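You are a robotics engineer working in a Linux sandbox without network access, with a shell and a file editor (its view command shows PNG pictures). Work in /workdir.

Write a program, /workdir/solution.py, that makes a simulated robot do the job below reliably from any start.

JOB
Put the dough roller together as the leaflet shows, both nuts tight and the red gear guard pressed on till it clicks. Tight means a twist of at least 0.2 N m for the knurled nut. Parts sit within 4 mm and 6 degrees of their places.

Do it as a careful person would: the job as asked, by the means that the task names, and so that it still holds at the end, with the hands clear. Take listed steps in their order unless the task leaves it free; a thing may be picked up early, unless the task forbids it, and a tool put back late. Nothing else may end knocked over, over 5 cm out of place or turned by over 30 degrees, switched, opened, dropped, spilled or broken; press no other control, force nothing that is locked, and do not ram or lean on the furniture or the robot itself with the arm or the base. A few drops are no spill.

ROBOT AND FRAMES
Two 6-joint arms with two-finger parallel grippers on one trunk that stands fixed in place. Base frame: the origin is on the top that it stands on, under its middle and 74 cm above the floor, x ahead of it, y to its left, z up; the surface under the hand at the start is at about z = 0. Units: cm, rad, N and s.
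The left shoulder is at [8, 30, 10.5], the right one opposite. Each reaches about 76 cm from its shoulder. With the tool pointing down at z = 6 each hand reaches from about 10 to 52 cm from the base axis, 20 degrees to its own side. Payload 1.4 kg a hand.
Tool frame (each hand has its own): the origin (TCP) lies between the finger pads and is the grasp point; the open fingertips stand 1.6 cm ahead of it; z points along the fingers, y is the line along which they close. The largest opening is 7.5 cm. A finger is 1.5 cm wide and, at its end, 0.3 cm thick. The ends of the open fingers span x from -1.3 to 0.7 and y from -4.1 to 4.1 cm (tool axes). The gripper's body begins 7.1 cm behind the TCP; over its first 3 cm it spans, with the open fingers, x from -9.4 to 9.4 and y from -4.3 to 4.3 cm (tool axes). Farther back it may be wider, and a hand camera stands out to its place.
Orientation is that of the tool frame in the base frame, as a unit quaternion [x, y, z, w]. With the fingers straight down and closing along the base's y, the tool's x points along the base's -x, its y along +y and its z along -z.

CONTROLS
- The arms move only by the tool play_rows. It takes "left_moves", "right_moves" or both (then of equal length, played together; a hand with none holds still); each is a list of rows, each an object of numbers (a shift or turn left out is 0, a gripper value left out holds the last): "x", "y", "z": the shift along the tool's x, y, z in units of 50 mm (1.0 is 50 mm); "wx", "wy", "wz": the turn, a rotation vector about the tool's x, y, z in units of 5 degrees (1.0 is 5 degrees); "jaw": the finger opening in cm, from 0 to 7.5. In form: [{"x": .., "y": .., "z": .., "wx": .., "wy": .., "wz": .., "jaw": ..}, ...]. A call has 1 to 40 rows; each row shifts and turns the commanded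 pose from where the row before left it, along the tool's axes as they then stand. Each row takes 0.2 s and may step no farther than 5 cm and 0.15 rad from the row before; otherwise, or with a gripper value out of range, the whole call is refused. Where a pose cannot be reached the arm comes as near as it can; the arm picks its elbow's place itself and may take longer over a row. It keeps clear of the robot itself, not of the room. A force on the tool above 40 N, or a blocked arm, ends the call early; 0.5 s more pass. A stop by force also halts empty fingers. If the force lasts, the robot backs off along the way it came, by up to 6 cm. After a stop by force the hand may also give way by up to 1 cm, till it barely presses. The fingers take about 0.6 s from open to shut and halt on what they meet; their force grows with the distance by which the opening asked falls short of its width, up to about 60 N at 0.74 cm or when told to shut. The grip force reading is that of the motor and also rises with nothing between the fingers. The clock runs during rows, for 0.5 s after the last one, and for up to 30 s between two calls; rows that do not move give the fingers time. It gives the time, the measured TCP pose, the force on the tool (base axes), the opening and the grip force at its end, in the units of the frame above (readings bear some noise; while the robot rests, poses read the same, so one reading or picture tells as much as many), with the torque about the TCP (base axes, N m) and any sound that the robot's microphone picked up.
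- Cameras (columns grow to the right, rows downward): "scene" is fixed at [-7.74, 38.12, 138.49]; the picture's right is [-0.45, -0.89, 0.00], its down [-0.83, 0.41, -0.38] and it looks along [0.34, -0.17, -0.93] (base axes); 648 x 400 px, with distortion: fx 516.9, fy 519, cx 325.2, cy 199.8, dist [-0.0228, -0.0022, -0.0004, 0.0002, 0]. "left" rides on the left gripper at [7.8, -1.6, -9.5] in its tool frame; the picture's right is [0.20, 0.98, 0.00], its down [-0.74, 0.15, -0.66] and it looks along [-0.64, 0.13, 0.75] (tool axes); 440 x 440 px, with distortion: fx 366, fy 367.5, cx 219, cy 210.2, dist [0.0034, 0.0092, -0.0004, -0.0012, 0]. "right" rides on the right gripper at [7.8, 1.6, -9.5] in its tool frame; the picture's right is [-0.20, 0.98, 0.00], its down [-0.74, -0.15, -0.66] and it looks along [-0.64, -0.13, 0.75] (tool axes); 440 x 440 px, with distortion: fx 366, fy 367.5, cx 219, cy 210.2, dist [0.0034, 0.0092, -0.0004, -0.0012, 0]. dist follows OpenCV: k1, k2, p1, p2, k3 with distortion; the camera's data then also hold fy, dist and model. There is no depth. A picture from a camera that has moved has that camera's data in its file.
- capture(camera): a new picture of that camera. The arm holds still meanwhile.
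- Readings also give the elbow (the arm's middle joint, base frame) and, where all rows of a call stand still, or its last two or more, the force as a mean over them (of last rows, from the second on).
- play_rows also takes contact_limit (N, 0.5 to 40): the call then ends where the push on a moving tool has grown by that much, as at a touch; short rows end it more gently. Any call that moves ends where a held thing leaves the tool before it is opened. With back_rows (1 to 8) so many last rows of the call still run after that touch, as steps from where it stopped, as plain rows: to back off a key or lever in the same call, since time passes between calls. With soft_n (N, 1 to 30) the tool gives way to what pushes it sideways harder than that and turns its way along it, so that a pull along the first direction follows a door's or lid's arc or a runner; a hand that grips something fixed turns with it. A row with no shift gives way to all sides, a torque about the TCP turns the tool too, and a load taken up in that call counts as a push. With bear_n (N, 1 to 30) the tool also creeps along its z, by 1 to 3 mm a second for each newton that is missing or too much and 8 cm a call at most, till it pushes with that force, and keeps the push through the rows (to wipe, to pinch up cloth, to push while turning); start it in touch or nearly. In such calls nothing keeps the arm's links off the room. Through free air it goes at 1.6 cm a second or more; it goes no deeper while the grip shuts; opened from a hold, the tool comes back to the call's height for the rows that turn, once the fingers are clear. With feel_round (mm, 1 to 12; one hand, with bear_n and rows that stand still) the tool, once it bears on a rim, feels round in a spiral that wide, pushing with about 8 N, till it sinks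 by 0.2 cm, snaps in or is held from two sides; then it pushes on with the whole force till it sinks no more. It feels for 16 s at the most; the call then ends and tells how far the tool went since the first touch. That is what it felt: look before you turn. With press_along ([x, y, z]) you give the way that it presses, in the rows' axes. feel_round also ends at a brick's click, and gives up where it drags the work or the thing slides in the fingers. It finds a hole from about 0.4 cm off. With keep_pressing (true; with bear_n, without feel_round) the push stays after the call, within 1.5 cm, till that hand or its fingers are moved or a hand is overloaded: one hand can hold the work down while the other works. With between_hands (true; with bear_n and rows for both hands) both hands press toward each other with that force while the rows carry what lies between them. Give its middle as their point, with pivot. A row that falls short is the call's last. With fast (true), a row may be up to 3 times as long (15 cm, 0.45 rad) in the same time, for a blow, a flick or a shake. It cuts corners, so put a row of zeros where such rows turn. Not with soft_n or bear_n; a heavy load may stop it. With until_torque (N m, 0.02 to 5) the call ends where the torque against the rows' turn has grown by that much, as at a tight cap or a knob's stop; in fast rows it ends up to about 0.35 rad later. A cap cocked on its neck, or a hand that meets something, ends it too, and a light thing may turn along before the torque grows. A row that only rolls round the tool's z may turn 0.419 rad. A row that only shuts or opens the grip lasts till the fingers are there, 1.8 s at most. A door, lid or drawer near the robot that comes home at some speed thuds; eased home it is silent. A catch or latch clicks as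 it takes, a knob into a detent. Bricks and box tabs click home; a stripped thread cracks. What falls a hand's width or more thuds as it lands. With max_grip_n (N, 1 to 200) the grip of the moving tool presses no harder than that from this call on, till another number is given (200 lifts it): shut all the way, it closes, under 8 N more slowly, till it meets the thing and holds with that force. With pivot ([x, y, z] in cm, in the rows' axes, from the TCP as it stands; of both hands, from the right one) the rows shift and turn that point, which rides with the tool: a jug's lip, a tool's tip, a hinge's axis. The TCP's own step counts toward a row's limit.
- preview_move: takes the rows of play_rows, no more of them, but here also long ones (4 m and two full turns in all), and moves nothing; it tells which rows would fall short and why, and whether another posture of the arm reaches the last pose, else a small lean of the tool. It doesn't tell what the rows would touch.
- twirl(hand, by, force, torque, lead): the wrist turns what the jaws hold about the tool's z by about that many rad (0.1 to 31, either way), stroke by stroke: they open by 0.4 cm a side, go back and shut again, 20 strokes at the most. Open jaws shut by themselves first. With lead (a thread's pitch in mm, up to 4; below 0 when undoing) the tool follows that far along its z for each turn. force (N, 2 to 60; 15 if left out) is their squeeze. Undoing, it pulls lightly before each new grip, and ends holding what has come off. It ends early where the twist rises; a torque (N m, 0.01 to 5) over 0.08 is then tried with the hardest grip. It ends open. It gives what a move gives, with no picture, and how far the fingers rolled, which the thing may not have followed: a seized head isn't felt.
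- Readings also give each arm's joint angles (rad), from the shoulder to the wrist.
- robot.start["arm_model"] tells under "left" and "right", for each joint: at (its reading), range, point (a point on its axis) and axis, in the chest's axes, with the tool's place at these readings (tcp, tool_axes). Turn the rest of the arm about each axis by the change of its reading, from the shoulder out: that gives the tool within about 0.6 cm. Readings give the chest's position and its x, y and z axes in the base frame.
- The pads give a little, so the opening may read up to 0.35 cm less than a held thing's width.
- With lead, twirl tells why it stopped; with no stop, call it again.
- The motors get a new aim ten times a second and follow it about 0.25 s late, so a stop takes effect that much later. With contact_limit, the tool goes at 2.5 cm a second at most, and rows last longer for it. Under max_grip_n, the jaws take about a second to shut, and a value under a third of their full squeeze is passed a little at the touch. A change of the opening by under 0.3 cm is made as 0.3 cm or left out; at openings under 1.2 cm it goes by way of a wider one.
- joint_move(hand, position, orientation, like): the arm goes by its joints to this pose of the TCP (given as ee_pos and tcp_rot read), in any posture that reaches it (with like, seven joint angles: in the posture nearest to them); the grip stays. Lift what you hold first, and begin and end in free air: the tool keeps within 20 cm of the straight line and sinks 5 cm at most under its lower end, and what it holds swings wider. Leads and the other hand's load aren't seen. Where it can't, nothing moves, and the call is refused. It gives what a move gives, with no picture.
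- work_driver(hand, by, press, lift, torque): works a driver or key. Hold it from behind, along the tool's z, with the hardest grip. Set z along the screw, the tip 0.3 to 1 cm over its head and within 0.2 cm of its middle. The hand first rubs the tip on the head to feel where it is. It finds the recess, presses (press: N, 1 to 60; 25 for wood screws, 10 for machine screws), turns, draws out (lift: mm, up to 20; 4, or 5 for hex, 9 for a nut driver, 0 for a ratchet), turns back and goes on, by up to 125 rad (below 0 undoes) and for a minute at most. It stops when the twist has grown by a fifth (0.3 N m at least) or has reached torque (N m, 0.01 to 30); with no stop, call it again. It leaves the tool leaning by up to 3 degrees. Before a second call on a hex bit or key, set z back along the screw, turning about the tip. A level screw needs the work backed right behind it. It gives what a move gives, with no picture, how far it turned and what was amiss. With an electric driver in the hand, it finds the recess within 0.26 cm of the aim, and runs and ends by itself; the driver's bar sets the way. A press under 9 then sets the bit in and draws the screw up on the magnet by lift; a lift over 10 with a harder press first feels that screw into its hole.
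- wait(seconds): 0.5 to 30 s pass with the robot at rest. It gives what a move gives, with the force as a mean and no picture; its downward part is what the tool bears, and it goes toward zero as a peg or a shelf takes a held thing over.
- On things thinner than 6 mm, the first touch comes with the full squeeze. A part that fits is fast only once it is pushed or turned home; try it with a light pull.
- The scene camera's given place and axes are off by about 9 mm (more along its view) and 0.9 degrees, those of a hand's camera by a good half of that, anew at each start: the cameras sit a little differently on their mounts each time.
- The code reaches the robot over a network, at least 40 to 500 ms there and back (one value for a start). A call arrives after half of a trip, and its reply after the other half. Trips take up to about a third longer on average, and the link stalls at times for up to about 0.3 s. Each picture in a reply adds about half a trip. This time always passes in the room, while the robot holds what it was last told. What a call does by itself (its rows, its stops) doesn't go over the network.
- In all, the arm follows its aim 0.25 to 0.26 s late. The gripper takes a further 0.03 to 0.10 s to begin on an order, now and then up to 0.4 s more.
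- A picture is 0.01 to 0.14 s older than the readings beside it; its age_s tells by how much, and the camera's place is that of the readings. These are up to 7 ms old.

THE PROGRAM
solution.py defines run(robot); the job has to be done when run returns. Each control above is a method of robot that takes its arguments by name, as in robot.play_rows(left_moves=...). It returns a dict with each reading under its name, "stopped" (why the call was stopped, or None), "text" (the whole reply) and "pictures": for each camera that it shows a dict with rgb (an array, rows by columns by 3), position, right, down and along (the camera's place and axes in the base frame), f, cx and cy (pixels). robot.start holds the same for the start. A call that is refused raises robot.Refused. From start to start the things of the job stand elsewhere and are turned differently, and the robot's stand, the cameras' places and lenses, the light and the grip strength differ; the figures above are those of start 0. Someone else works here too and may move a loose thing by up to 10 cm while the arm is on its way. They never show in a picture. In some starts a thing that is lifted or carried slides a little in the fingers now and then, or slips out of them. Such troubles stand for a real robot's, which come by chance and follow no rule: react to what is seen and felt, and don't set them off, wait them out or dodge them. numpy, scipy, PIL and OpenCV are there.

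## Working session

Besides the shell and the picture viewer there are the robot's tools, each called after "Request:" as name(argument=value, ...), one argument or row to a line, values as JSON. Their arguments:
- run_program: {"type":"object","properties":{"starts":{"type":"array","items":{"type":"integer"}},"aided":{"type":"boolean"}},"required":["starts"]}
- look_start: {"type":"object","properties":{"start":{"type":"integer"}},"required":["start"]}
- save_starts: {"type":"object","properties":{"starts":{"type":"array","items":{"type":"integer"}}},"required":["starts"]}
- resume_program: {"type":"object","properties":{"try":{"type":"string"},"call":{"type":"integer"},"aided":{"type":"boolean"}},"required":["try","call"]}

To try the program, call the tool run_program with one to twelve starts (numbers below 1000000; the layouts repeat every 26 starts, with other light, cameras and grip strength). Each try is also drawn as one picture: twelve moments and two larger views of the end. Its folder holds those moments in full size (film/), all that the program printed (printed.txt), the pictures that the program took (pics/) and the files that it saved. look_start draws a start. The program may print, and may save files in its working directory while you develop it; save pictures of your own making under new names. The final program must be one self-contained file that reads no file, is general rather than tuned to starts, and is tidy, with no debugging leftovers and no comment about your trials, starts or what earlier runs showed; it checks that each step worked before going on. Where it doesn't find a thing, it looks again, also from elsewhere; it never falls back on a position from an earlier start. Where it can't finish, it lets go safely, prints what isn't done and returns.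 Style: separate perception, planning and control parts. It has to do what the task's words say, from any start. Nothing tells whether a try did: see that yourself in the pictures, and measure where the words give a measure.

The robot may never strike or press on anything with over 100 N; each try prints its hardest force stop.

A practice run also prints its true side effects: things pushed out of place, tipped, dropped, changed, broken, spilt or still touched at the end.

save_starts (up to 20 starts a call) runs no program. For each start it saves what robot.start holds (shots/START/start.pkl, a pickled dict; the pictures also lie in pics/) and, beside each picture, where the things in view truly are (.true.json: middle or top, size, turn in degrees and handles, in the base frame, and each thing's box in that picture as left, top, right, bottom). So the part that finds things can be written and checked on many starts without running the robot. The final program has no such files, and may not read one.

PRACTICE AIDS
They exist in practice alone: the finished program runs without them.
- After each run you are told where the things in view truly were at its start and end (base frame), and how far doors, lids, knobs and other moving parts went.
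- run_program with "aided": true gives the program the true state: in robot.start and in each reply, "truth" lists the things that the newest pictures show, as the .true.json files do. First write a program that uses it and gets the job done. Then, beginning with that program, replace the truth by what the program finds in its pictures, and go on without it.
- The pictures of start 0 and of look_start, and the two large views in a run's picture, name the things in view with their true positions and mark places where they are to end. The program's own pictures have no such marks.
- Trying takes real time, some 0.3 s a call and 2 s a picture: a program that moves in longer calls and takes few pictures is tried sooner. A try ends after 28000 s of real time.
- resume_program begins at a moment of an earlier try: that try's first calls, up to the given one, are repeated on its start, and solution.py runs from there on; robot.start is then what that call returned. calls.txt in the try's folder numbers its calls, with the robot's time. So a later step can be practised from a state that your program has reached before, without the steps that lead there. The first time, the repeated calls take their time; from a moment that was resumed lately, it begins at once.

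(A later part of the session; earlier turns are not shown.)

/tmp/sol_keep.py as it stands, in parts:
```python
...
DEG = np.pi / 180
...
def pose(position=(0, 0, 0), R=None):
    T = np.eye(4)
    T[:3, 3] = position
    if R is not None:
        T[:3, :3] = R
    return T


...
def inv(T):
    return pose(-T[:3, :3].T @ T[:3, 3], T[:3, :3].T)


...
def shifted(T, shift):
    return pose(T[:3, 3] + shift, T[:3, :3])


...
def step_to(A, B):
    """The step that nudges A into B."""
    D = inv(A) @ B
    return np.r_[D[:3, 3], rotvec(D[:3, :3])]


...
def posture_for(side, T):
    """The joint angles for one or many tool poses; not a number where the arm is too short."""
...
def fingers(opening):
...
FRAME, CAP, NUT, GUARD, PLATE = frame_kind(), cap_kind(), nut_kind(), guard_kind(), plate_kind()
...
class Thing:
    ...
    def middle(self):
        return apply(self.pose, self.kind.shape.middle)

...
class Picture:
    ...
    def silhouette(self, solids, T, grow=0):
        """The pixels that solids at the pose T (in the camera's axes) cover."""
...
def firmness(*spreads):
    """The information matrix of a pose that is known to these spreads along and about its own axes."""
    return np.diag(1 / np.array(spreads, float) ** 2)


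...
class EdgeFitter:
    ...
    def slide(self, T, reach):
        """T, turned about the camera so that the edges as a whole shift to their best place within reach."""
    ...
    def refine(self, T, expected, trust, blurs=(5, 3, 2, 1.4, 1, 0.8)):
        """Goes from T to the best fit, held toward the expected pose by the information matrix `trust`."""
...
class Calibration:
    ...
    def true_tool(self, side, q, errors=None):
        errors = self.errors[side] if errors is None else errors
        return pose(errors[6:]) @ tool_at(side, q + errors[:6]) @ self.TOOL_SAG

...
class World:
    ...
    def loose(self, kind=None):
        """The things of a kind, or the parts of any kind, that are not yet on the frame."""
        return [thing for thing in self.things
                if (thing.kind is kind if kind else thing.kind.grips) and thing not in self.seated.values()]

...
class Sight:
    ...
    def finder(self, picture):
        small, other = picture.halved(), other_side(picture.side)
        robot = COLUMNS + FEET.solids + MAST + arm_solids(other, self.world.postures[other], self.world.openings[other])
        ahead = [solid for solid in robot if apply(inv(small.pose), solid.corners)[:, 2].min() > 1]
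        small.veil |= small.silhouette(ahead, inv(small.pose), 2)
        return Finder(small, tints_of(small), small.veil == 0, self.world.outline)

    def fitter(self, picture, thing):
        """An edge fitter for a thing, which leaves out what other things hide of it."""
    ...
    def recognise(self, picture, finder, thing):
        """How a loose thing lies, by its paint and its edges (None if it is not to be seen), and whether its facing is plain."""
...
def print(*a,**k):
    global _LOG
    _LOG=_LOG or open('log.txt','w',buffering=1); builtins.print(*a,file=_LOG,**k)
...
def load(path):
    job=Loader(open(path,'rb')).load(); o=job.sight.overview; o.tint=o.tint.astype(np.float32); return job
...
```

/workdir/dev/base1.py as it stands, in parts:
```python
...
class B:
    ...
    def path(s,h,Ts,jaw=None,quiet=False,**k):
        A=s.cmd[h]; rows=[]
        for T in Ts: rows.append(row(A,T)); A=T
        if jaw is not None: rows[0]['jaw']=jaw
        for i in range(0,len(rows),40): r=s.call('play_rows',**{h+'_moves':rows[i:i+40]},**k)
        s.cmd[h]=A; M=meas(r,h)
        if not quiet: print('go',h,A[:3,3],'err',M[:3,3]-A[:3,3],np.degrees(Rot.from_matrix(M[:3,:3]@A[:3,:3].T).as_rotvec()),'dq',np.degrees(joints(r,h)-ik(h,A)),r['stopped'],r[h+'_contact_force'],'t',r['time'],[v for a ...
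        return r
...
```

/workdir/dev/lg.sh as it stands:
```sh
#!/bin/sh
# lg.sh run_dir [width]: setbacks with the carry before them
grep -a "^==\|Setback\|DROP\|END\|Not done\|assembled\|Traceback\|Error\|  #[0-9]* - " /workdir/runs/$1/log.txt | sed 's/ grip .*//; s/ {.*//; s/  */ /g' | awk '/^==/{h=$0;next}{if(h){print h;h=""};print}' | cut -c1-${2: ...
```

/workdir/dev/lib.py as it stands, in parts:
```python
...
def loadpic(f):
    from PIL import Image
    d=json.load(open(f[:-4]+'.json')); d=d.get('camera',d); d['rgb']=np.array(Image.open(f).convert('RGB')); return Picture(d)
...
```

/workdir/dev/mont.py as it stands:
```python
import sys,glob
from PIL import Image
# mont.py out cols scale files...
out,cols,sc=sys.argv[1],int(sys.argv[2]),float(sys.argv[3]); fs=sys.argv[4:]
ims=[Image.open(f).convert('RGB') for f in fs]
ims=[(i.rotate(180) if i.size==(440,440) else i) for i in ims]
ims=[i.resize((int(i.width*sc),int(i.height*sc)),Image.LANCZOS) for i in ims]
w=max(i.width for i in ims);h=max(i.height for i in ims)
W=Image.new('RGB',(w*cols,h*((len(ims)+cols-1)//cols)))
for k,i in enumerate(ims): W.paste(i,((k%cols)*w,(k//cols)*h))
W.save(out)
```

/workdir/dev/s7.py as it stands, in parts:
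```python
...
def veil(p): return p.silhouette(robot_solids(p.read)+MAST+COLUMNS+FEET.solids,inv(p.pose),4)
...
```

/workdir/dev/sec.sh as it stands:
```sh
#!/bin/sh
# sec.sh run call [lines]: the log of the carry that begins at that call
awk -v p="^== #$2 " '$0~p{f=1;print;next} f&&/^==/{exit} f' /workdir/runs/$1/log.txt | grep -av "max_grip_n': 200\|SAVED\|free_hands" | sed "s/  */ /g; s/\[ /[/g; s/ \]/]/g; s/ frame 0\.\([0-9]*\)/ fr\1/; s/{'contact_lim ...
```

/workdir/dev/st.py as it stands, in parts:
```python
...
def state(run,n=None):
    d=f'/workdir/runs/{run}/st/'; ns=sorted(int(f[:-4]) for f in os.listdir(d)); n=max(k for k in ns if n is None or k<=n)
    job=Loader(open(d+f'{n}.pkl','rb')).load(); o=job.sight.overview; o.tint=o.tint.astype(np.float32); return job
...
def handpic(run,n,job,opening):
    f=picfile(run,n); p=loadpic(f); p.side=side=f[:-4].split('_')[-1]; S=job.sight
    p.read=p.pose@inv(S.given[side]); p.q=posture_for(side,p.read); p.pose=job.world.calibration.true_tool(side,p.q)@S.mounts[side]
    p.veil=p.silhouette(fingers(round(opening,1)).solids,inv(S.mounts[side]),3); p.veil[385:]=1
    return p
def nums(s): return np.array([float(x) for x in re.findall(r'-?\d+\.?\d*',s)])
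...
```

```bash
cd /workdir/dev; ls ../runs/033_start29/pics | tail -32 | grep png | tr '\n' ' '; cat > _t.py <<'E'
from st import *
run='032_start29'; job=state(run,552); c=job.world.calibration; S=job.sight
th=min(job.world.loose(PLATE),key=lambda t:t.middle[1]); p=handpic(run,552,job,7.5); T0=S.recognise(p,S.finder(p),th)[0]; th.pose=T0
fs=sorted(glob.glob('/workdir/runs/033_start29/pics/*left.png'),key=lambda f:int(os.path.basename(f).split('_')[0]))[-14:]
for f in fs:
    p=loadpic(f); p.side='left'; p.read=p.pose@inv(S.given['left']); p.q=posture_for('left',p.read)
    if not np.isfinite(p.q).all(): p.q=posture_for('left',shifted(p.read,[-.1,.03,0]))
    p.pose=c.true_tool('left',p.q)@S.mounts['left']; p.veil=p.silhouette(fingers(2.2).solids,inv(S.mounts['left']),3); p.veil[385:]=1
    ft=S.fitter(p,th); best=None
    for d in (0,2,4,6,8):
        q=p.q.copy(); q[2]-=d*DEG; T=inv(c.true_tool('left',q)@S.mounts['left'])@T0
        fit=ft.refine(ft.slide(T,30),T,firmness(2,2,2,.2,.2,.2),(8,6,4,3,2,1.4,1,.8))
        if best is None or fit.support>best.support: best=fit
    true=T0@inv(best.pose)@inv(S.mounts['left']); e=step_to(c.true_tool('left',p.q),true)
    print(os.path.basename(f),round(best.support,2),'q',np.degrees(p.q).round(1),'tool err',e[:3].round(1),np.degrees(e[3:]).round(1))
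E
python _t.py; cd ..; python dev/mont.py /tmp/m.png 1 1.6 $(ls runs/033_start29/pics/*scene.png | sort -V | tail -1)
```

```text
609_left.png 611_left.png 612_scene.png 614_left.png 616_left.png 618_left.png 620_left.png 622_left.png 624_left.png 626_left.png 628_left.png 630_left.png 632_left.png 634_left.png 636_left.png 609_left.png 0.76 q [ 16.2  64.5  19.   85.6  72.8 -41.2] tool err [-2.3  0.9 -2. ] [-3.6 -4.5  1.5]
611_left.png 0.72 q [ 16.2  64.9  18.6  85.8  72.8 -41.3] tool err [-0.1 -0.2  0.5] [ 0.1 -0.1 -0. ]
614_left.png 0.41 q [ 16.   58.2  31.4  78.2  72.8 -41.5] tool err [ 0.7 -1.3 -2.3] [-1.7 15.  -1.2]
616_left.png 0.3 q [ 16.   55.2  38.6  75.1  72.8 -41.4] tool err [ 0.4  2.  -0.3] [ 2.8 -7.  -0.1]
618_left.png 0.69 q [ 16.   53.3  43.   73.4  72.8 -41.5] tool err [-0.  -0.3  0.4] [0.2 0.3 0. ]
620_left.png 0.69 q [ 16.   50.3  47.5  71.2  72.8 -41.5] tool err [-0.1 -0.2  0.4] [0.3 0.2 0.1]
622_left.png 0.69 q [ 15.9  45.3  56.7  67.3  72.8 -41.6] tool err [-0.1 -0.2  0.3] [0.3 0.4 0.1]
624_left.png 0.67 q [ 15.8  41.1  63.6  64.5  72.8 -41.7] tool err [-0.1 -0.2  0.3] [0.3 0.4 0.1]
626_left.png 0.68 q [ 15.9  44.   57.3  67.1  72.8 -41.7] tool err [-0.1 -0.1  0.3] [0.1 0.3 0. ]
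628_left.png 0.69 q [ 16.   49.5  47.7  71.4  72.8 -41.6] tool err [-0.  -0.1  0.3] [ 0.2  0.2 -0. ]
630_left.png 0.7 q [ 16.1  52.   43.1  73.4  72.8 -41.6] tool err [ 0.1 -0.1  0.3] [ 0.   0.2 -0.1]
632_left.png 0.72 q [ 16.   55.   37.6  76.1  72.8 -41.6] tool err [ 0.  -0.1  0.5] [-0.1 -0.2 -0.2]
634_left.png 0.73 q [ 16.1  59.4  29.3  80.1  72.8 -41.6] tool err [-0.2 -0.   0.2] [-0.7 -0.7 -0. ]
636_left.png 0.73 q [ 16.1  64.9  20.8  84.9  72.8 -41.5] tool err [-1.3  0.5 -0.9] [-2.2 -2.6  0.7]
```

View /tmp/m.png

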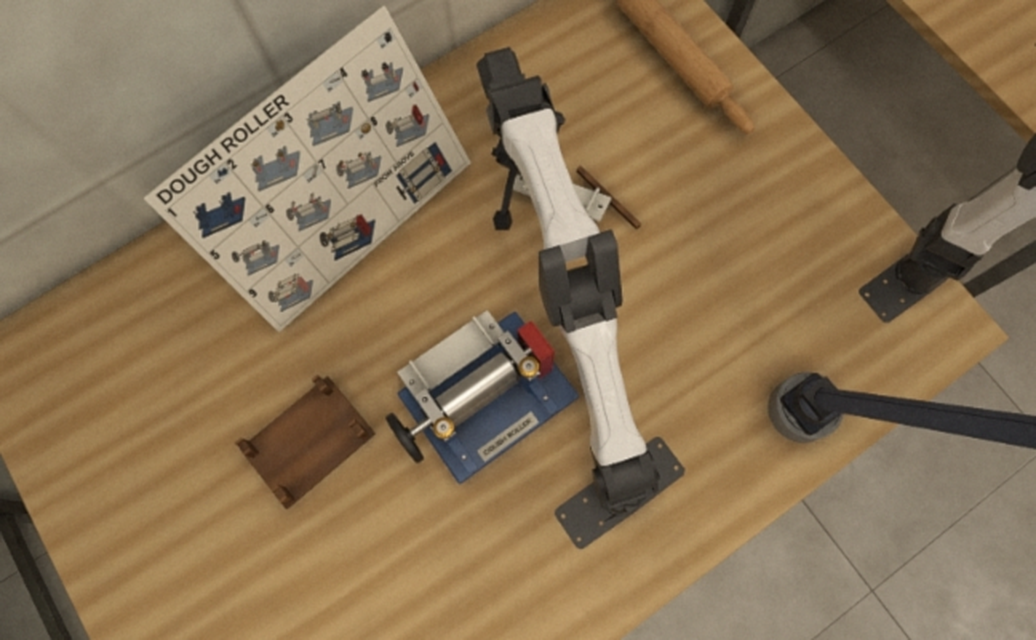

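```bash
cd /workdir/dev; cat > _t.py <<'E'
from st import *
import json
run='032_start29'; job=state(run,552); c=job.world.calibration; S=job.sight
th=min(job.world.loose(PLATE),key=lambda t:t.middle[1]); p=handpic(run,552,job,7.5); T0=S.recognise(p,S.finder(p),th)[0]; th.pose=T0
fs=sorted(glob.glob('/workdir/runs/033_start29/pics/*left.png'),key=lambda f:int(os.path.basename(f).split('_')[0]))[-14:]
R=[nums(l[l.index('['):l.index(']')]) for l in open('/workdir/runs/033_start29/printed.txt') if '[' in l]
for f,r in zip(fs,R):
    p=loadpic(f); p.side='left'; p.read=p.pose@inv(S.given['left']); p.q=posture_for('left',p.read)
    p.pose=c.true_tool('left',p.q)@S.mounts['left']; p.veil=p.silhouette(fingers(2.2).solids,inv(S.mounts['left']),3); p.veil[385:]=1
    ft=S.fitter(p,th); best=None
    for d in (0,2,4,6,-2,-4,-6):
        q=p.q.copy(); q[2]-=d*DEG; T=inv(c.true_tool('left',q)@S.mounts['left'])@T0
        fit=ft.refine(ft.slide(T,30),T,firmness(2,2,2,.2,.2,.2),(8,6,4,3,2,1.4,1,.8))
        if best is None or fit.support>best.support: best=fit
    true=T0@inv(best.pose)@inv(S.mounts['left']); e=step_to(c.true_tool('left',p.q),true)
    print(os.path.basename(f),json.load(open(f[:-4]+'.json'))['age_s'],round(best.support,2),'elbow',np.degrees(p.q[2]).round(1),'moved',(p.read[:3,3]-r).round(2),'tool err',e[:3].round(1),np.degrees(e[3:]).round(1))
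E
python _t.py; cp /tmp/sol_keep.py ../solution.py
```

```text
609_left.png 0.014 0.76 elbow 19.0 moved [ 0.08 -0.02  0.42] tool err [-2.3  0.9 -2. ] [-3.6 -4.5  1.5]
611_left.png 0.046 0.72 elbow 18.6 moved [-0.08  0.08  0.03] tool err [-0.1 -0.2  0.5] [ 0.1 -0.1 -0. ]
614_left.png 0.023 0.71 elbow 31.4 moved [-0.05  0.05  0.18] tool err [ 1.1 -1.   1.3] [ 1.   1.2 -0.5]
616_left.png 0.017 0.67 elbow 38.6 moved [-0.28  0.12 -0.18] tool err [ 1.3 -0.9  1.4] [ 2.3  2.4 -0.4]
618_left.png 0.021 0.69 elbow 43.0 moved [-0.11  0.07  0.02] tool err [-0.  -0.3  0.4] [0.2 0.3 0. ]
620_left.png 0.024 0.69 elbow 47.5 moved [-0.14  0.07  0.03] tool err [-0.1 -0.2  0.4] [0.3 0.2 0.1]
622_left.png 0.028 0.69 elbow 56.7 moved [-0.11  0.1  -0.02] tool err [-0.1 -0.2  0.3] [0.3 0.4 0.1]
624_left.png 0.032 0.67 elbow 63.6 moved [-0.11  0.07 -0.02] tool err [-0.1 -0.2  0.3] [0.3 0.4 0.1]
626_left.png 0.036 0.68 elbow 57.3 moved [-0.09  0.07  0.02] tool err [-0.1 -0.1  0.3] [0.1 0.3 0. ]
628_left.png 0.017 0.69 elbow 47.7 moved [-0.1   0.07  0.05] tool err [-0.  -0.1  0.3] [ 0.2  0.2 -0. ]
630_left.png 0.041 0.7 elbow 43.1 moved [-0.13 -0.02  0.04] tool err [ 0.1 -0.1  0.3] [ 0.   0.2 -0.1]
632_left.png 0.021 0.72 elbow 37.6 moved [-0.12  0.05  0.05] tool err [ 0.  -0.1  0.5] [-0.1 -0.2 -0.2]
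634_left.png 0.022 0.73 elbow 29.3 moved [0.03 0.03 0.22] tool err [-0.2 -0.   0.2] [-0.7 -0.7 -0. ]
636_left.png 0.025 0.73 elbow 20.8 moved [-0.16  0.07 -0.25] tool err [-1.3  0.5 -0.9] [-2.2 -2.6  0.7]
```

```bash
cd /workdir; grep -n "leeway(" src/*.py | cut -c1-170; cat dev/ed.py; cat dev/plan.py | head -60; dev/sec.sh 032_start26 268 60
```

```text
src/b_kinematics.py:69:def leeway(q):
src/h_space.py:128:    within = np.flatnonzero(leeway(postures) > LEAST_LEEWAY)
src/h_space.py:135:    short = leeway(postures) <= LEAST_LEEWAY
src/h_space.py:204:    fine = (leeway(postures) > 0.06) & (cameras[:, 2, 2] < -0.55)
src/i_grips.py:87:            room, stretched = leeway(postures).min(0), np.maximum(0, 40 * DEG - postures[0, :, 2]) / (20 * DEG)
src/i_grips.py:100:        own = around[side].own_gaps(postures, opening).min() if leeway(postures).min() > 0 else -np.inf
src/i_grips.py:209:    return gap > -0.3 and leeway(postures_near(world, side, T[None], 2 * SLIGHT_LEAN))[0] > 0
src/i_grips.py:217:        if leeway(postures).min() > 0 and around.gaps(postures, opened(width, gap), 0.35, floor=-1).min() > 0.3 \
src/i_grips.py:244:    fine = leeway(postures) > 0.05
src/j_arms.py:124:        if leeway(posture) < -0.04:
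src/j_arms.py:145:        return leeway(self.world.calibration.posture(side, T)) > 0.04
def sub(p,a,b):
    p='/workdir/'+(p if '/' in p else 'src/'+p); s=open(p).read(); assert s.count(a)==1,(p,a,s.count(a)); open(p,'w').write(s.replace(a,b))
def cut(p,a,b,new):
    """replaces from the start of a up to (not including) b; b None = to the end"""
    p='/workdir/'+(p if '/' in p else 'src/'+p); s=open(p).read(); assert s.count(a)==1,(p,a,s.count(a)); i=s.index(a); j=len(s) if b is None else s.index(b,i); open(p,'w').write(s[:i]+new+s[j:])
from sv import *
def world_of(s,quiet=True):
    """the true layout, with tilted plates laid flat"""
    p=shot(s); w=World(); w.postures={h:posture_for(h,meas(p.read,h)) for h in SIDES}; w.openings={h:7.5 for h in SIDES}
    o=Overview(w,p.read['pictures']['scene']); f=Finder(o.picture,o.tint,o.known,w.outline).search([LEAFLET],())
    for t in all_truth(s):
        if t['name'] in NAMES: th=thing_of(t); w.add(th.kind,th.pose)
    if f: w.add(LEAFLET,f[0].pose)
    w.outline=np.array([[-12,-80],[80,-80],[80,80],[-12,80]],float) if 0 else w.outline
    w.postures={h:parking(w,h,65*DEG) for h in SIDES}; return w
if __name__=='__main__':
  for s in map(int,sys.argv[1:]):
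    w=world_of(s); [e.__setitem__(3,float(os.environ.get('J4',0))*DEG) for e in w.calibration.errors.values()]; t0=time.time(); line=f'{s:2d} '; tp=te=0
    for group in STAGES:
        todo=list(group); n=0
        while todo:
            th=w.loose(todo[0].kind); n+=1
            if not th: line+=' none'; break
            t2=time.time(); e=about_to_be_shut_in(w); te+=time.time()-t2
            if e: line+=' ['+e.kind.name+']'; th=[e]
            hop=best_hop([GripPlanner(w,t,st) for t in th for st in w.open_steps(t.kind)])
            if hop is None or hop.cost>100 or n>8: line+=' FAIL '+todo[0].kind.name+(' take' if hop is None else ' seat'); break
            th,st=hop.thing,hop.step
            line+=f' {hop.side[0].upper()}{hop.cost-2.5:.1f}'; h=hop.side; t1=time.time()
            try:
                for o in SIDES:
                    if o!=h: w.postures[o]=parking(w,o,65*DEG)
                q=eased(w,h,backed_off(hop.start@hop.grip.pose)); p=find_path(w,h,q,opened(hop.grip.width,.8)); w.postures[h]=q; w.holds[h]=Hold(th,inv(hop.grip.pose),hop.grip.width)
                T=shifted(hop.goal@hop.grip.pose,w.frame.pose[:3,:3]@st.way[0] if hop.final else UP*APPROACH)
                q=eased(w,h,T); p2=find_path(w,h,q,hop.grip.width); w.postures[h]=q
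            except Setback: line+=' NOPATH'+('2' if w.holds[h] else '1'); w.postures[h]=parking(w,h,65*DEG)
            tp+=time.time()-t1; w.holds[h]=None; th.pose=hop.goal
            if hop.final:
                w.seated[st]=th; w.refresh(); todo.remove(st)
                if st.kind is NUT: line+='s%d'%max(len(longest_stroke(w,x,th)) for x in SIDES)
        for st in todo:
            th=(w.loose(st.kind) or [Thing(st.kind,np.eye(4))])[0]; w.seated[st]=th; th in w.things or w.things.append(th); w.refresh()
        line+=' |'
    print(line,f' {time.time()-t0:.0f}s paths {tp:.0f}s ahead {te:.0f}s',flush=True)
== #268 t513 carry nut left cost 2.8 final from [23.5 40. -0.1 -105.8 0.] to [19. 14.1 12.4 86.2 0.] grip [0.2 0. 2.1 179.3 0. -15.7] 2.7
 #270 thing nut True 0.77/335 [23.3 40.3 0. -105.8 1.]
 #275 held True 0.82/255 [0.37 0.01 2.04 179.24 0.01 -15.95]
 off z14.2 [-0.18 0.35 1.02] 0.8deg fr57/191 F [-0.3 -0.4 -0.3]
 off z14.2 [0.15 -0.24 0.3] 0.6deg fr55/150 F [-0.1 2.6 -1.5]
 #280 tap 
 off z13.0 [-0.08 -0.08 0.88] 0.7deg fr57/47 F [-0.6 -0.5 9.5]
 #282 tap 
 off z13.0 [0.1 -0.05 0.9] 1.0deg fr60/53 F [0.7 -1.6 7.8]
 #284 tap 0.6
 off z13.0 [0.02 -0.05 0.88] 1.7deg fr62/51 F [-1. 0.9 8.5]
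 #286 tap 
 off z13.0 [0.01 0.01 0.88] 1.4deg fr60/53 F [-0.4 2.8 6.3]
 #288 tap 
 off z13.0 [0.01 0.05 0.87] 1.2deg fr61/50 F [0.2 0.9 9.2]
 #290 tap 0.6
 off z13.0 [0.04 -0.06 0.9] 1.8deg fr63/55 F [-2.4 1.1 8.2]
 #292 tap 
 off z13.0 [-0.35 0.29 0.65] 3.3deg fr62/49 F [-0.7 -0.4 11.]
 #294 tap 
 off z13.0 [0.39 -0.38 0.88] 1.1deg fr64/54 F [-0.8 -0.4 9.7]
 #296 tap 0.6
 off z13.0 [0.04 0.04 0.86] 1.6deg fr68/39 F [-2.4 0.7 8.4]
 #298 tap 
 off z13.0 [0.02 -0.03 0.87] 1.2deg fr63/50 F [-0.3 -0.3 7.2]
 #300 tap 
 off z13.0 [-0.01 -0.02 0.86] 1.2deg fr60/51 F [-1.2 0.6 9.5]
 #302 tap 0.6
 off z13.0 [0.08 -0.02 0.83] 1.8deg fr66/53 F [-1.1 0.1 9.1]
 #304 tap 
 off z13.0 [0.06 -0.01 0.86] 1.1deg fr62/50 F [-0.7 -0.2 9.7]
 #306 tap 
 off z13.0 [0.01 -0.03 0.89] 1.4deg fr64/50 F [-1.1 -0.4 7.9]
Setback: the nut does not go in
 #313 l lim6 r6 touch [27.14, -1.65, 2.51] F [-1.0, 0.1, 0.4] M [0.0, 0.01, 0.02] o 2.59 
 #314 l lim6 r4 touch [27.08, -1.59, 2.51] F [-1.8, 1.6, 0.0] M [0.05, 0.06, -0.06] o 2.59 
 #320 recognise nut True 0.74/332 [17.8 -0. 0.1 -7.8 0.5] 
```

```bash
cd /workdir; dev/sec.sh 032_start32 537 50; dev/lg.sh 032_start18; dev/lg.sh 032_start54
```

```text
== #537 t1198 carry nut left cost 4.1 final from [50.1 29.7 -0. 139.1 0.4] to [39.2 21.2 12.4 118.3 0.] grip [0.4 0. 2.1 177.3 0. -31.3] 2.7
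 #539 thing nut True 0.80/335 [50.2 29.8 0.2 139.1 0.1]
 #543 felt miss [-0.21 0.08 -0.85] [-4.6 -0.8 -1.4]
 #544 held True 0.76/262 [0.43 0.02 2.15 -177.05 0.07 30.99]
 off z14.2 [-0.23 -0.05 1.9] 0.9deg fr62/136 F [-2.6 0.6 -1.3]
 off z14.2 [0.07 -0.04 0.01] 0.1deg fr55/133 F [0.5 0.6 -0.6]
 #549 tap 
 off z13.0 [0.03 0.07 0.87] 0.9deg fr60/104 F [-0.3 -0.1 6.9]
 #551 tap 
 off z13.0 [0.01 -0.11 0.87] 1.0deg fr59/106 F [3.2 -0.1 5.6]
 #553 tap 0.6
 off z13.0 [0.09 0.04 0.87] 1.5deg fr59/105 F [-3. 0.6 3.4]
 #555 tap 
 off z13.0 [-0. -0. 0.87] 0.9deg fr61/104 F [-0.1 0.1 7.6]
 #557 tap 
 off z13.0 [0.03 -0.06 0.88] 1.2deg fr59/107 F [-1.8 1.4 3.6]
 #559 tap 0.6
 off z13.0 [0.05 0.03 0.88] 1.6deg fr62/106 F [-1. 0.4 3.8]
 #561 tap 
 off z13.0 [-0.02 0.01 0.88] 1.0deg fr61/105 F [1.3 0. 7.4]
 #563 tap 
 off z13.0 [0.03 -0.02 0.86] 0.9deg fr60/104 F [-0.4 1.4 7.3]
 #565 tap 0.6
 off z13.0 [0.06 -0.07 0.85] 1.5deg fr60/92 F [-1.9 0.2 4.1]
 #567 tap 
 off z13.0 [0. -0.07 0.89] 0.7deg fr60/106 F [-0.1 0. 7.7]
 #569 tap 
 off z13.0 [0.03 -0.03 0.87] 1.2deg fr59/104 F [0.1 0.4 6.7]
 #571 tap 0.6
 off z13.0 [0.04 -0.07 0.87] 1.8deg fr60/105 F [-2.5 1. 3.8]
 #573 tap 
 off z13.0 [-0.05 -0.05 0.86] 1.3deg fr62/104 F [1.5 0.2 5.5]
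 #575 tap 
 off z13.0 [0.01 0.07 0.89] 1.2deg fr57/92 F [0.4 -1. 7.9]
Setback: the nut does not go in
 #582 l lim6 r6 touch [31.69, 8.51, 1.67] F [0.0, -0.1, 1.0] M [0.0, 0.01, -0.03] o 2.52 
 #583 l lim6 r4 touch [31.68, 8.59, 1.69] F [-0.6, -0.1, 0.1] M [0.01, 0.05, 0.02] o 2.52 
 #589 recognise plate True 0.74/519 [43.5 5.7 0.2 172.4 0.6] 
 #589 recognise nut True 0.80/335 [31.9 8. -0. 3.2 0.2] 
== #49 hunt short bearing
Setback: no short bearing is to be found
== #532 t1246 carry plate right cost 4.1 final from [ 55.3 -47.3 0.9 -37.2 4.8] to [ 22.2 -20. 7.6 -90. 0. ]
The dough roller is assembled.
END calls 551 pics 185 t 1296.7 cpu 197
== #36 t76 carry short bearing left cost 10.1 final from [ 58.3 -5.8 -0.1 -169.8 0.4] to [ 26.2 14.8 4.5 -86.2 0. ]
Setback: the fingers do not get round the short bearing
== #56 t117 carry short bearing left cost 10.2 final from [58.2 -6.1 -0.1 9.8 0.4] to [26.2 14.8 4.5 93.8 0. ]
Setback: the fingers do not get round the short bearing
== #74 t155 carry short bearing left cost 10.5 final from [58. -6. -0.1 9.8 0.3] to [26.2 14.8 4.5 93.8 0. ]
Setback: the fingers do not get round the short bearing
== #307 t611 carry nut left cost 2.8 final from [ 23.8 46.6 -0.1 -153.3 0.1] to [ 28.8 15.1 12.4 114.5 0. ]
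Setback: the nut is not where the hand expects it
 #312 - nut [ 23.8 46.6 -0.1 -153.3 0.1]
== #592 t1268 carry plate left cost 3.1 final from [49.8 12.3 -0. 63.1 0.3] to [20.3 7.3 7.6 94.4 0. ]
The dough roller is assembled.
END calls 610 pics 185 t 1306.6 cpu 139
```

```bash
cd /workdir; grep -a "carry nut" runs/032_start26/log.txt runs/032_start32/log.txt | cut -c1-190; dev/sec.sh 032_start26 320 24;  dev/sec.sh 032_start32 589 20; python dev/mont.py /tmp/m.png 3 0.6 runs/032_start26/ov/{279,289,293}.jpg runs/032_start32/ov/{548,556,576}.jpg; cd dev; python taps.py nut 032 028
```

```text
runs/032_start26/log.txt:== #268 t513 carry nut left cost 2.8 final from [  23.5   40.    -0.1 -105.8    0. ] to [19.  14.1 12.4 86.2  0. ] grip [  0.2   0.    2.1 179.3   0.  -15.7] 2.7
runs/032_start26/log.txt:== #320 t652 carry nut left cost 3.5 final from [17.8 -0.   0.1 72.2  0.5] to [ 33.1  15.7  12.4 -93.6   0. ] grip [ -0.4   0.    2.  179.3   0.   15.7] 2.7
runs/032_start26/log.txt:== #413 t911 carry nut left cost 3.8 final from [ 27.9  -0.    0.1 179.7   0.2] to [ 19.   14.1  12.4 126.4   0. ] grip [ -0.1   0.    2.  180.    0.    0. ] 2.7
runs/032_start32/log.txt:== #17 t47 carry nut left cost 10.2 stop from [  14.4   29.8    0.7 -126.5    3.2] to [18.  14.   0.  52.8  0. ] grip [ -0.9   0.    2.  173.9   0.   46.6] 2.7
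runs/032_start32/log.txt:== #27 t83 carry nut left cost 12.4 stop from [  14.5   29.8    0.7 -157.8    3.1] to [ 18.   16.    0.  112.6   0. ] grip [ -0.1   0.    2.  180.    0.    0. ] 2.7
runs/032_start32/log.txt:== #37 t122 carry nut left cost 13.3 stop from [  14.4   29.8    0.7 -125.5    3.1] to [ 18.   16.    0.  112.6   0. ] grip [ -0.7   0.    2.  177.3   0.   31.3] 2.7
runs/032_start32/log.txt:== #47 t161 carry nut left cost 14.4 stop from [  14.5   29.8    0.8 -129.6    3. ] to [18.  16.   0.  52.6  0. ] grip [ -1.1   0.    1.9 171.2   0.   55.6] 2.7
runs/032_start32/log.txt:== #61 t204 carry nut left cost 16.2 stop from [  14.5   27.5    0.  -118.3    0.8] to [18.  14.   0.  52.8  0. ] grip [ -1.1   0.    1.9 171.2   0.   55.6] 2.7
runs/032_start32/log.txt:== #439 t931 carry nut left cost 4.1 final from [  18.4   14.6   -0.  -177.9    0.3] to [ 25.   21.7  12.4 118.3   0. ] grip [  0.4   0.    2.1 177.3   0.  -31.3] 2.
runs/032_start32/log.txt:== #537 t1198 carry nut left cost 4.1 final from [ 50.1  29.7  -0.  139.1   0.4] to [ 39.2  21.2  12.4 118.3   0. ] grip [  0.4   0.    2.1 177.3   0.  -31.3] 2.7
runs/032_start32/log.txt:== #589 t1327 carry nut left cost 5.2 final from [  31.9    8.    -0.  -156.8    0.2] to [ 39.2  21.2  12.4 158.3   0. ] grip [  0.2   0.    2.1 179.3   0.  -15.7] 2
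== #320 t652 carry nut left cost 3.5 final from [17.8 -0. 0.1 72.2 0.5] to [33.1 15.7 12.4 -93.6 0.] grip [-0.4 0. 2. 179.3 0. 15.7] 2.7
 #322 thing nut True 0.72/329 [17.8 0. 0.3 72.2 1.3]
 #326 felt miss [0.05 -0.12 -0.69] [-0.2 -0.1 -0.6]
 #327 held True 0.79/271 [0.26 0.02 2.25 179.33 -0.01 14.54]
 off z14.2 [-0.1 0.37 1.82] 0.8deg fr64/479 F [-2.2 0.7 -1.3]
 off z14.2 [0.01 0.08 0.02] 0.5deg fr69/418 F [-0.3 0.1 0.7]
 #332 tap 
 off z13.0 [0.07 -0.16 0.74] 0.8deg fr69/392 F [0.4 0.2 5.1]
 #334 tap 
 off z13.0 [-0.02 0.07 0.15] 0.6deg fr67/350 F [0. -0.1 -0.1]
 #340 frame l 0.58/355 [25.8 17.5 0. 6.3 0.3]
 #340 thing nut True 0.68/332 [33.1 15.8 12.9 6.3 0.4]
 off_seat [0. -0. 0.5 -0. 0.6]
== #589 t1327 carry nut left cost 5.2 final from [31.9 8. -0. -156.8 0.2] to [39.2 21.2 12.4 158.3 0.] grip [0.2 0. 2.1 179.3 0. -15.7] 2.7
 #591 thing nut True 0.78/332 [32. 8.3 -0. -156.8 0.4]
 #595 felt miss [-0.07 0.08 -0.45] [-0.2 0.9 -1.3]
 #596 held True 0.81/256 [0.41 0.02 2.01 179.31 0. -15.4]
 off z14.2 [-0.22 -0.23 1.84] 0.3deg fr67/221 F [0.1 0. 0.9]
 off z14.2 [0.02 -0.06 -0.23] 0.3deg fr70/200 F [0.8 -0.3 0.4]
 #601 tap 
 off z13.0 [0.05 0.24 0.87] 1.1deg fr68/199 F [0.9 0. 5.]
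 #603 tap 
 off z13.0 [0. -0.01 0.06] 0.3deg fr69/206 F [3.4 -0.6 2.8]
 #609 frame l 0.59/169 [32.2 23.6 -0.3 -2. 1.1]
 #609 thing nut True 0.77/332 [39.2 21. 13. -2. 0.1]
 off_seat [-0.2 0.1 1. -0. 1.]
028_start10 #289 w 2.7 at [0.2 0.  2.1] pitch  10 taps 3 frame 0.63/272 last z 0.05 drift 0.03 
028_start10 #384 w 2.7 at [0.2 0.  2.1] pitch  10 taps 1 frame 0.56/208 last z -0.03 drift 0.0 
028_start11 #283 w 2.7 at [0.2 0.  2.1] pitch  10 taps 2 frame 0.61/215 last z 0.07 drift 0.0 
028_start11 #376 w 2.7 at [0.2 0.  2.1] pitch  10 taps 1 frame 0.65/252 last z 0.01 drift 0.0 
028_start12 #247 w 2.7 at [0.2 0.  2.1] pitch  10 taps 3 frame 0.67/245 last z -0.06 drift 0.0 
028_start12 #343 w 2.7 at [0.4 0.  2.1] pitch  20 taps 1 frame 0.69/129 last z -0.04 drift 0.0 
028_start14 #254 w 2.7 at [0.2 0.  2.1] pitch  10 taps 3 frame 0.62/100 last z 0.26 drift 0.0 
028_start14 #353 w 2.7 at [0.4 0.  2.1] pitch  20 taps 2 frame 0.66/157 last z 0.3 drift 0.0 
028_start19 #292 w 2.7 at [1.1 0.  1.9] pitch  46 taps 2 frame 0.48/52 last z 0.07 drift 0.0 
028_start19 #416 w 2.7 at [1.2 0.  1.9] pitch  51 taps 2 frame 0.79/12 last z 0.09 drift 0.0 
028_start20 #279 w 2.7 at [0.2 0.  2.1] pitch  10 taps 2 frame 0.66/278 last z 0.2 drift 0.0 
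028_start20 #373 w 2.7 at [-0.7  0.   2. ] pitch -20 taps 3 frame 0.68/545 last z -0.13 drift 0.04 
028_start7/ #275 w 2.7 at [0.2 0.  2.1] pitch  10 taps 2 frame 0.64/301 last z 0.04 drift 0.0 
028_start7/ #379 w 2.7 at [0.2 0.  2.1] pitch  10 taps 2 frame 0.71/448 last z 0.15 drift 0.0 
028_start8/ #285 w 2.7 at [0.2 0.  2.1] pitch  10 taps 2 frame 0.59/255 last z -0.02 drift 0.07 
028_start8/ #379 w 2.7 at [0.2 0.  2.1] pitch  10 taps 1 frame 0.69/169 last z 0.01 drift 0.0 
032_start18 #275 w 2.7 at [0.2 0.  2.1] pitch  10 taps 1 frame 0.74/76 last z 0.04 drift 0.0 
032_start18 #373 w 2.7 at [1.1 0.  1.9] pitch  46 taps 2 frame 0.77/28 last z 0.36 drift 0.11 
032_start26 #268 w 2.7 at [0.2 0.  2.1] pitch  10 taps 14 frame 0.64/50 last z 0.89 drift 0.0 the nut does not go in
032_start26 #320 w 2.7 at [-0.4  0.   2. ] pitch -10 taps 2 frame 0.67/350 last z 0.15 drift 0.0 
032_start26 #413 w 2.7 at [-0.1  0.   2. ] pitch  -0 taps 1 frame 0.66/309 last z 0.06 drift 0.1 
032_start29 #283 w 2.7 at [0.2 0.  2.1] pitch  10 taps 1 frame 0.52/176 last z -0.13 drift 0.0 
032_start29 #380 w 2.7 at [-0.7  0.   2. ] pitch -20 taps 1 frame 0.66/378 last z 0.03 drift 0.0 
032_start30 #232 w 2.7 at [0.2 0.  2.1] pitch  10 taps 1 frame 0.64/214 last z 0.06 drift 0.0 
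032_start30 #339 w 2.7 at [0.7 0.  2.1] pitch  30 taps 1 frame 0.65/216 last z 0.2 drift 0.0 
032_start31 #625 w 2.7 at [0.7 0.  2.1] pitch  30 taps 2 frame 0.69/34 last z 1.6 drift 0.0 the left arm does not reach
032_start31 #652 w 2.7 at [-1.1  0.   1.9] pitch -36 taps 3 frame 0.72/446 last z -0.06 drift 0.0 
032_start32 #439 w 2.7 at [0.4 0.  2.1] pitch  20 taps 3 frame 0.65/227 last z -0.04 drift 0.0 
032_start32 #537 w 2.7 at [0.4 0.  2.1] pitch  20 taps 14 frame 0.57/92 last z 0.89 drift 0.0 the nut does not go in
032_start32 #589 w 2.7 at [0.2 0.  2.1] pitch  10 taps 2 frame 0.69/206 last z 0.06 drift 0.0 
032_start39 #223 w 2.7 at [0.2 0.  2.1] pitch  10 taps 1 frame 0.79/116 last z 0.1 drift 0.0 
032_start39 #316 w 2.7 at [0.2 0.  2.1] pitch  10 taps 3 frame 0.64/153 last z 0.03 drift 0.06 
032_start41 #222 w 2.7 at [0.2 0.  2.1] pitch  10 taps 1 frame 0.66/316 last z 0.09 drift 0.0 
032_start41 #321 w 2.7 at [0.2 0.  2.1] pitch  10 taps 2 frame 0.57/260 last z 0.05 drift 0.0 
032_start54 #314 w 2.7 at [-0.4  0.   2. ] pitch -10 taps 1 frame 0.67/715 last z 0.22 drift 0.0 
032_start54 #414 w 2.7 at [-0.4  0.   2. ] pitch -10 taps 1 frame 0.51/218 last z 0.01 drift 0.0 
short bearing 3 1 1 2 1 1 2 6 2 3 2 2 1 1 3 3 1 3 3 5 5 2 1 1 8! 6! 4 11! 5! 6! 10 2 14! 1 1 2 2 3 1 2
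plain roll 3 2 4 3 2 3 8 2 2 2 2 2 3 2 2 2 2
tall bearing 2 2 1 1 3 2 3 1 2 5 1 1 2 2 4 1 1 1 1 4 2 1 1 1 2 14! 1 1 2 3 3 1 2 1 3
handwheel roll 1 3 1 1 1 1 1 1 1 1 1! 1 1 1 1 1 1 1
cap 1 6 3 3 2 1 2 2 3 1 1 1 1 1 2 1 1 1 4 1 2 1 1 1 1 3! 2! 2 4! 3 2 1 1 1 1 1 1
nut 3 1 2 1 3 1 3 2 2 2 2 3 2 2 2 1 1 2 14! 2 1 1 1 1 1 2! 3 3 14! 2 1 3 1 2 1 1
guard 3 5 3 7 4 3! 4 14! 28! 4 4 3 3 3 4 5 3 3 3
plate 14! 1 13 2 1 14! 7 1 14! 2 1 1 2 2 1 3 1 14! 1 1 1 1 1 14! 3! 14! 6! 14! 14! 14! 1 2 3 2 2 1 2 1 1 1 3 1 1
```

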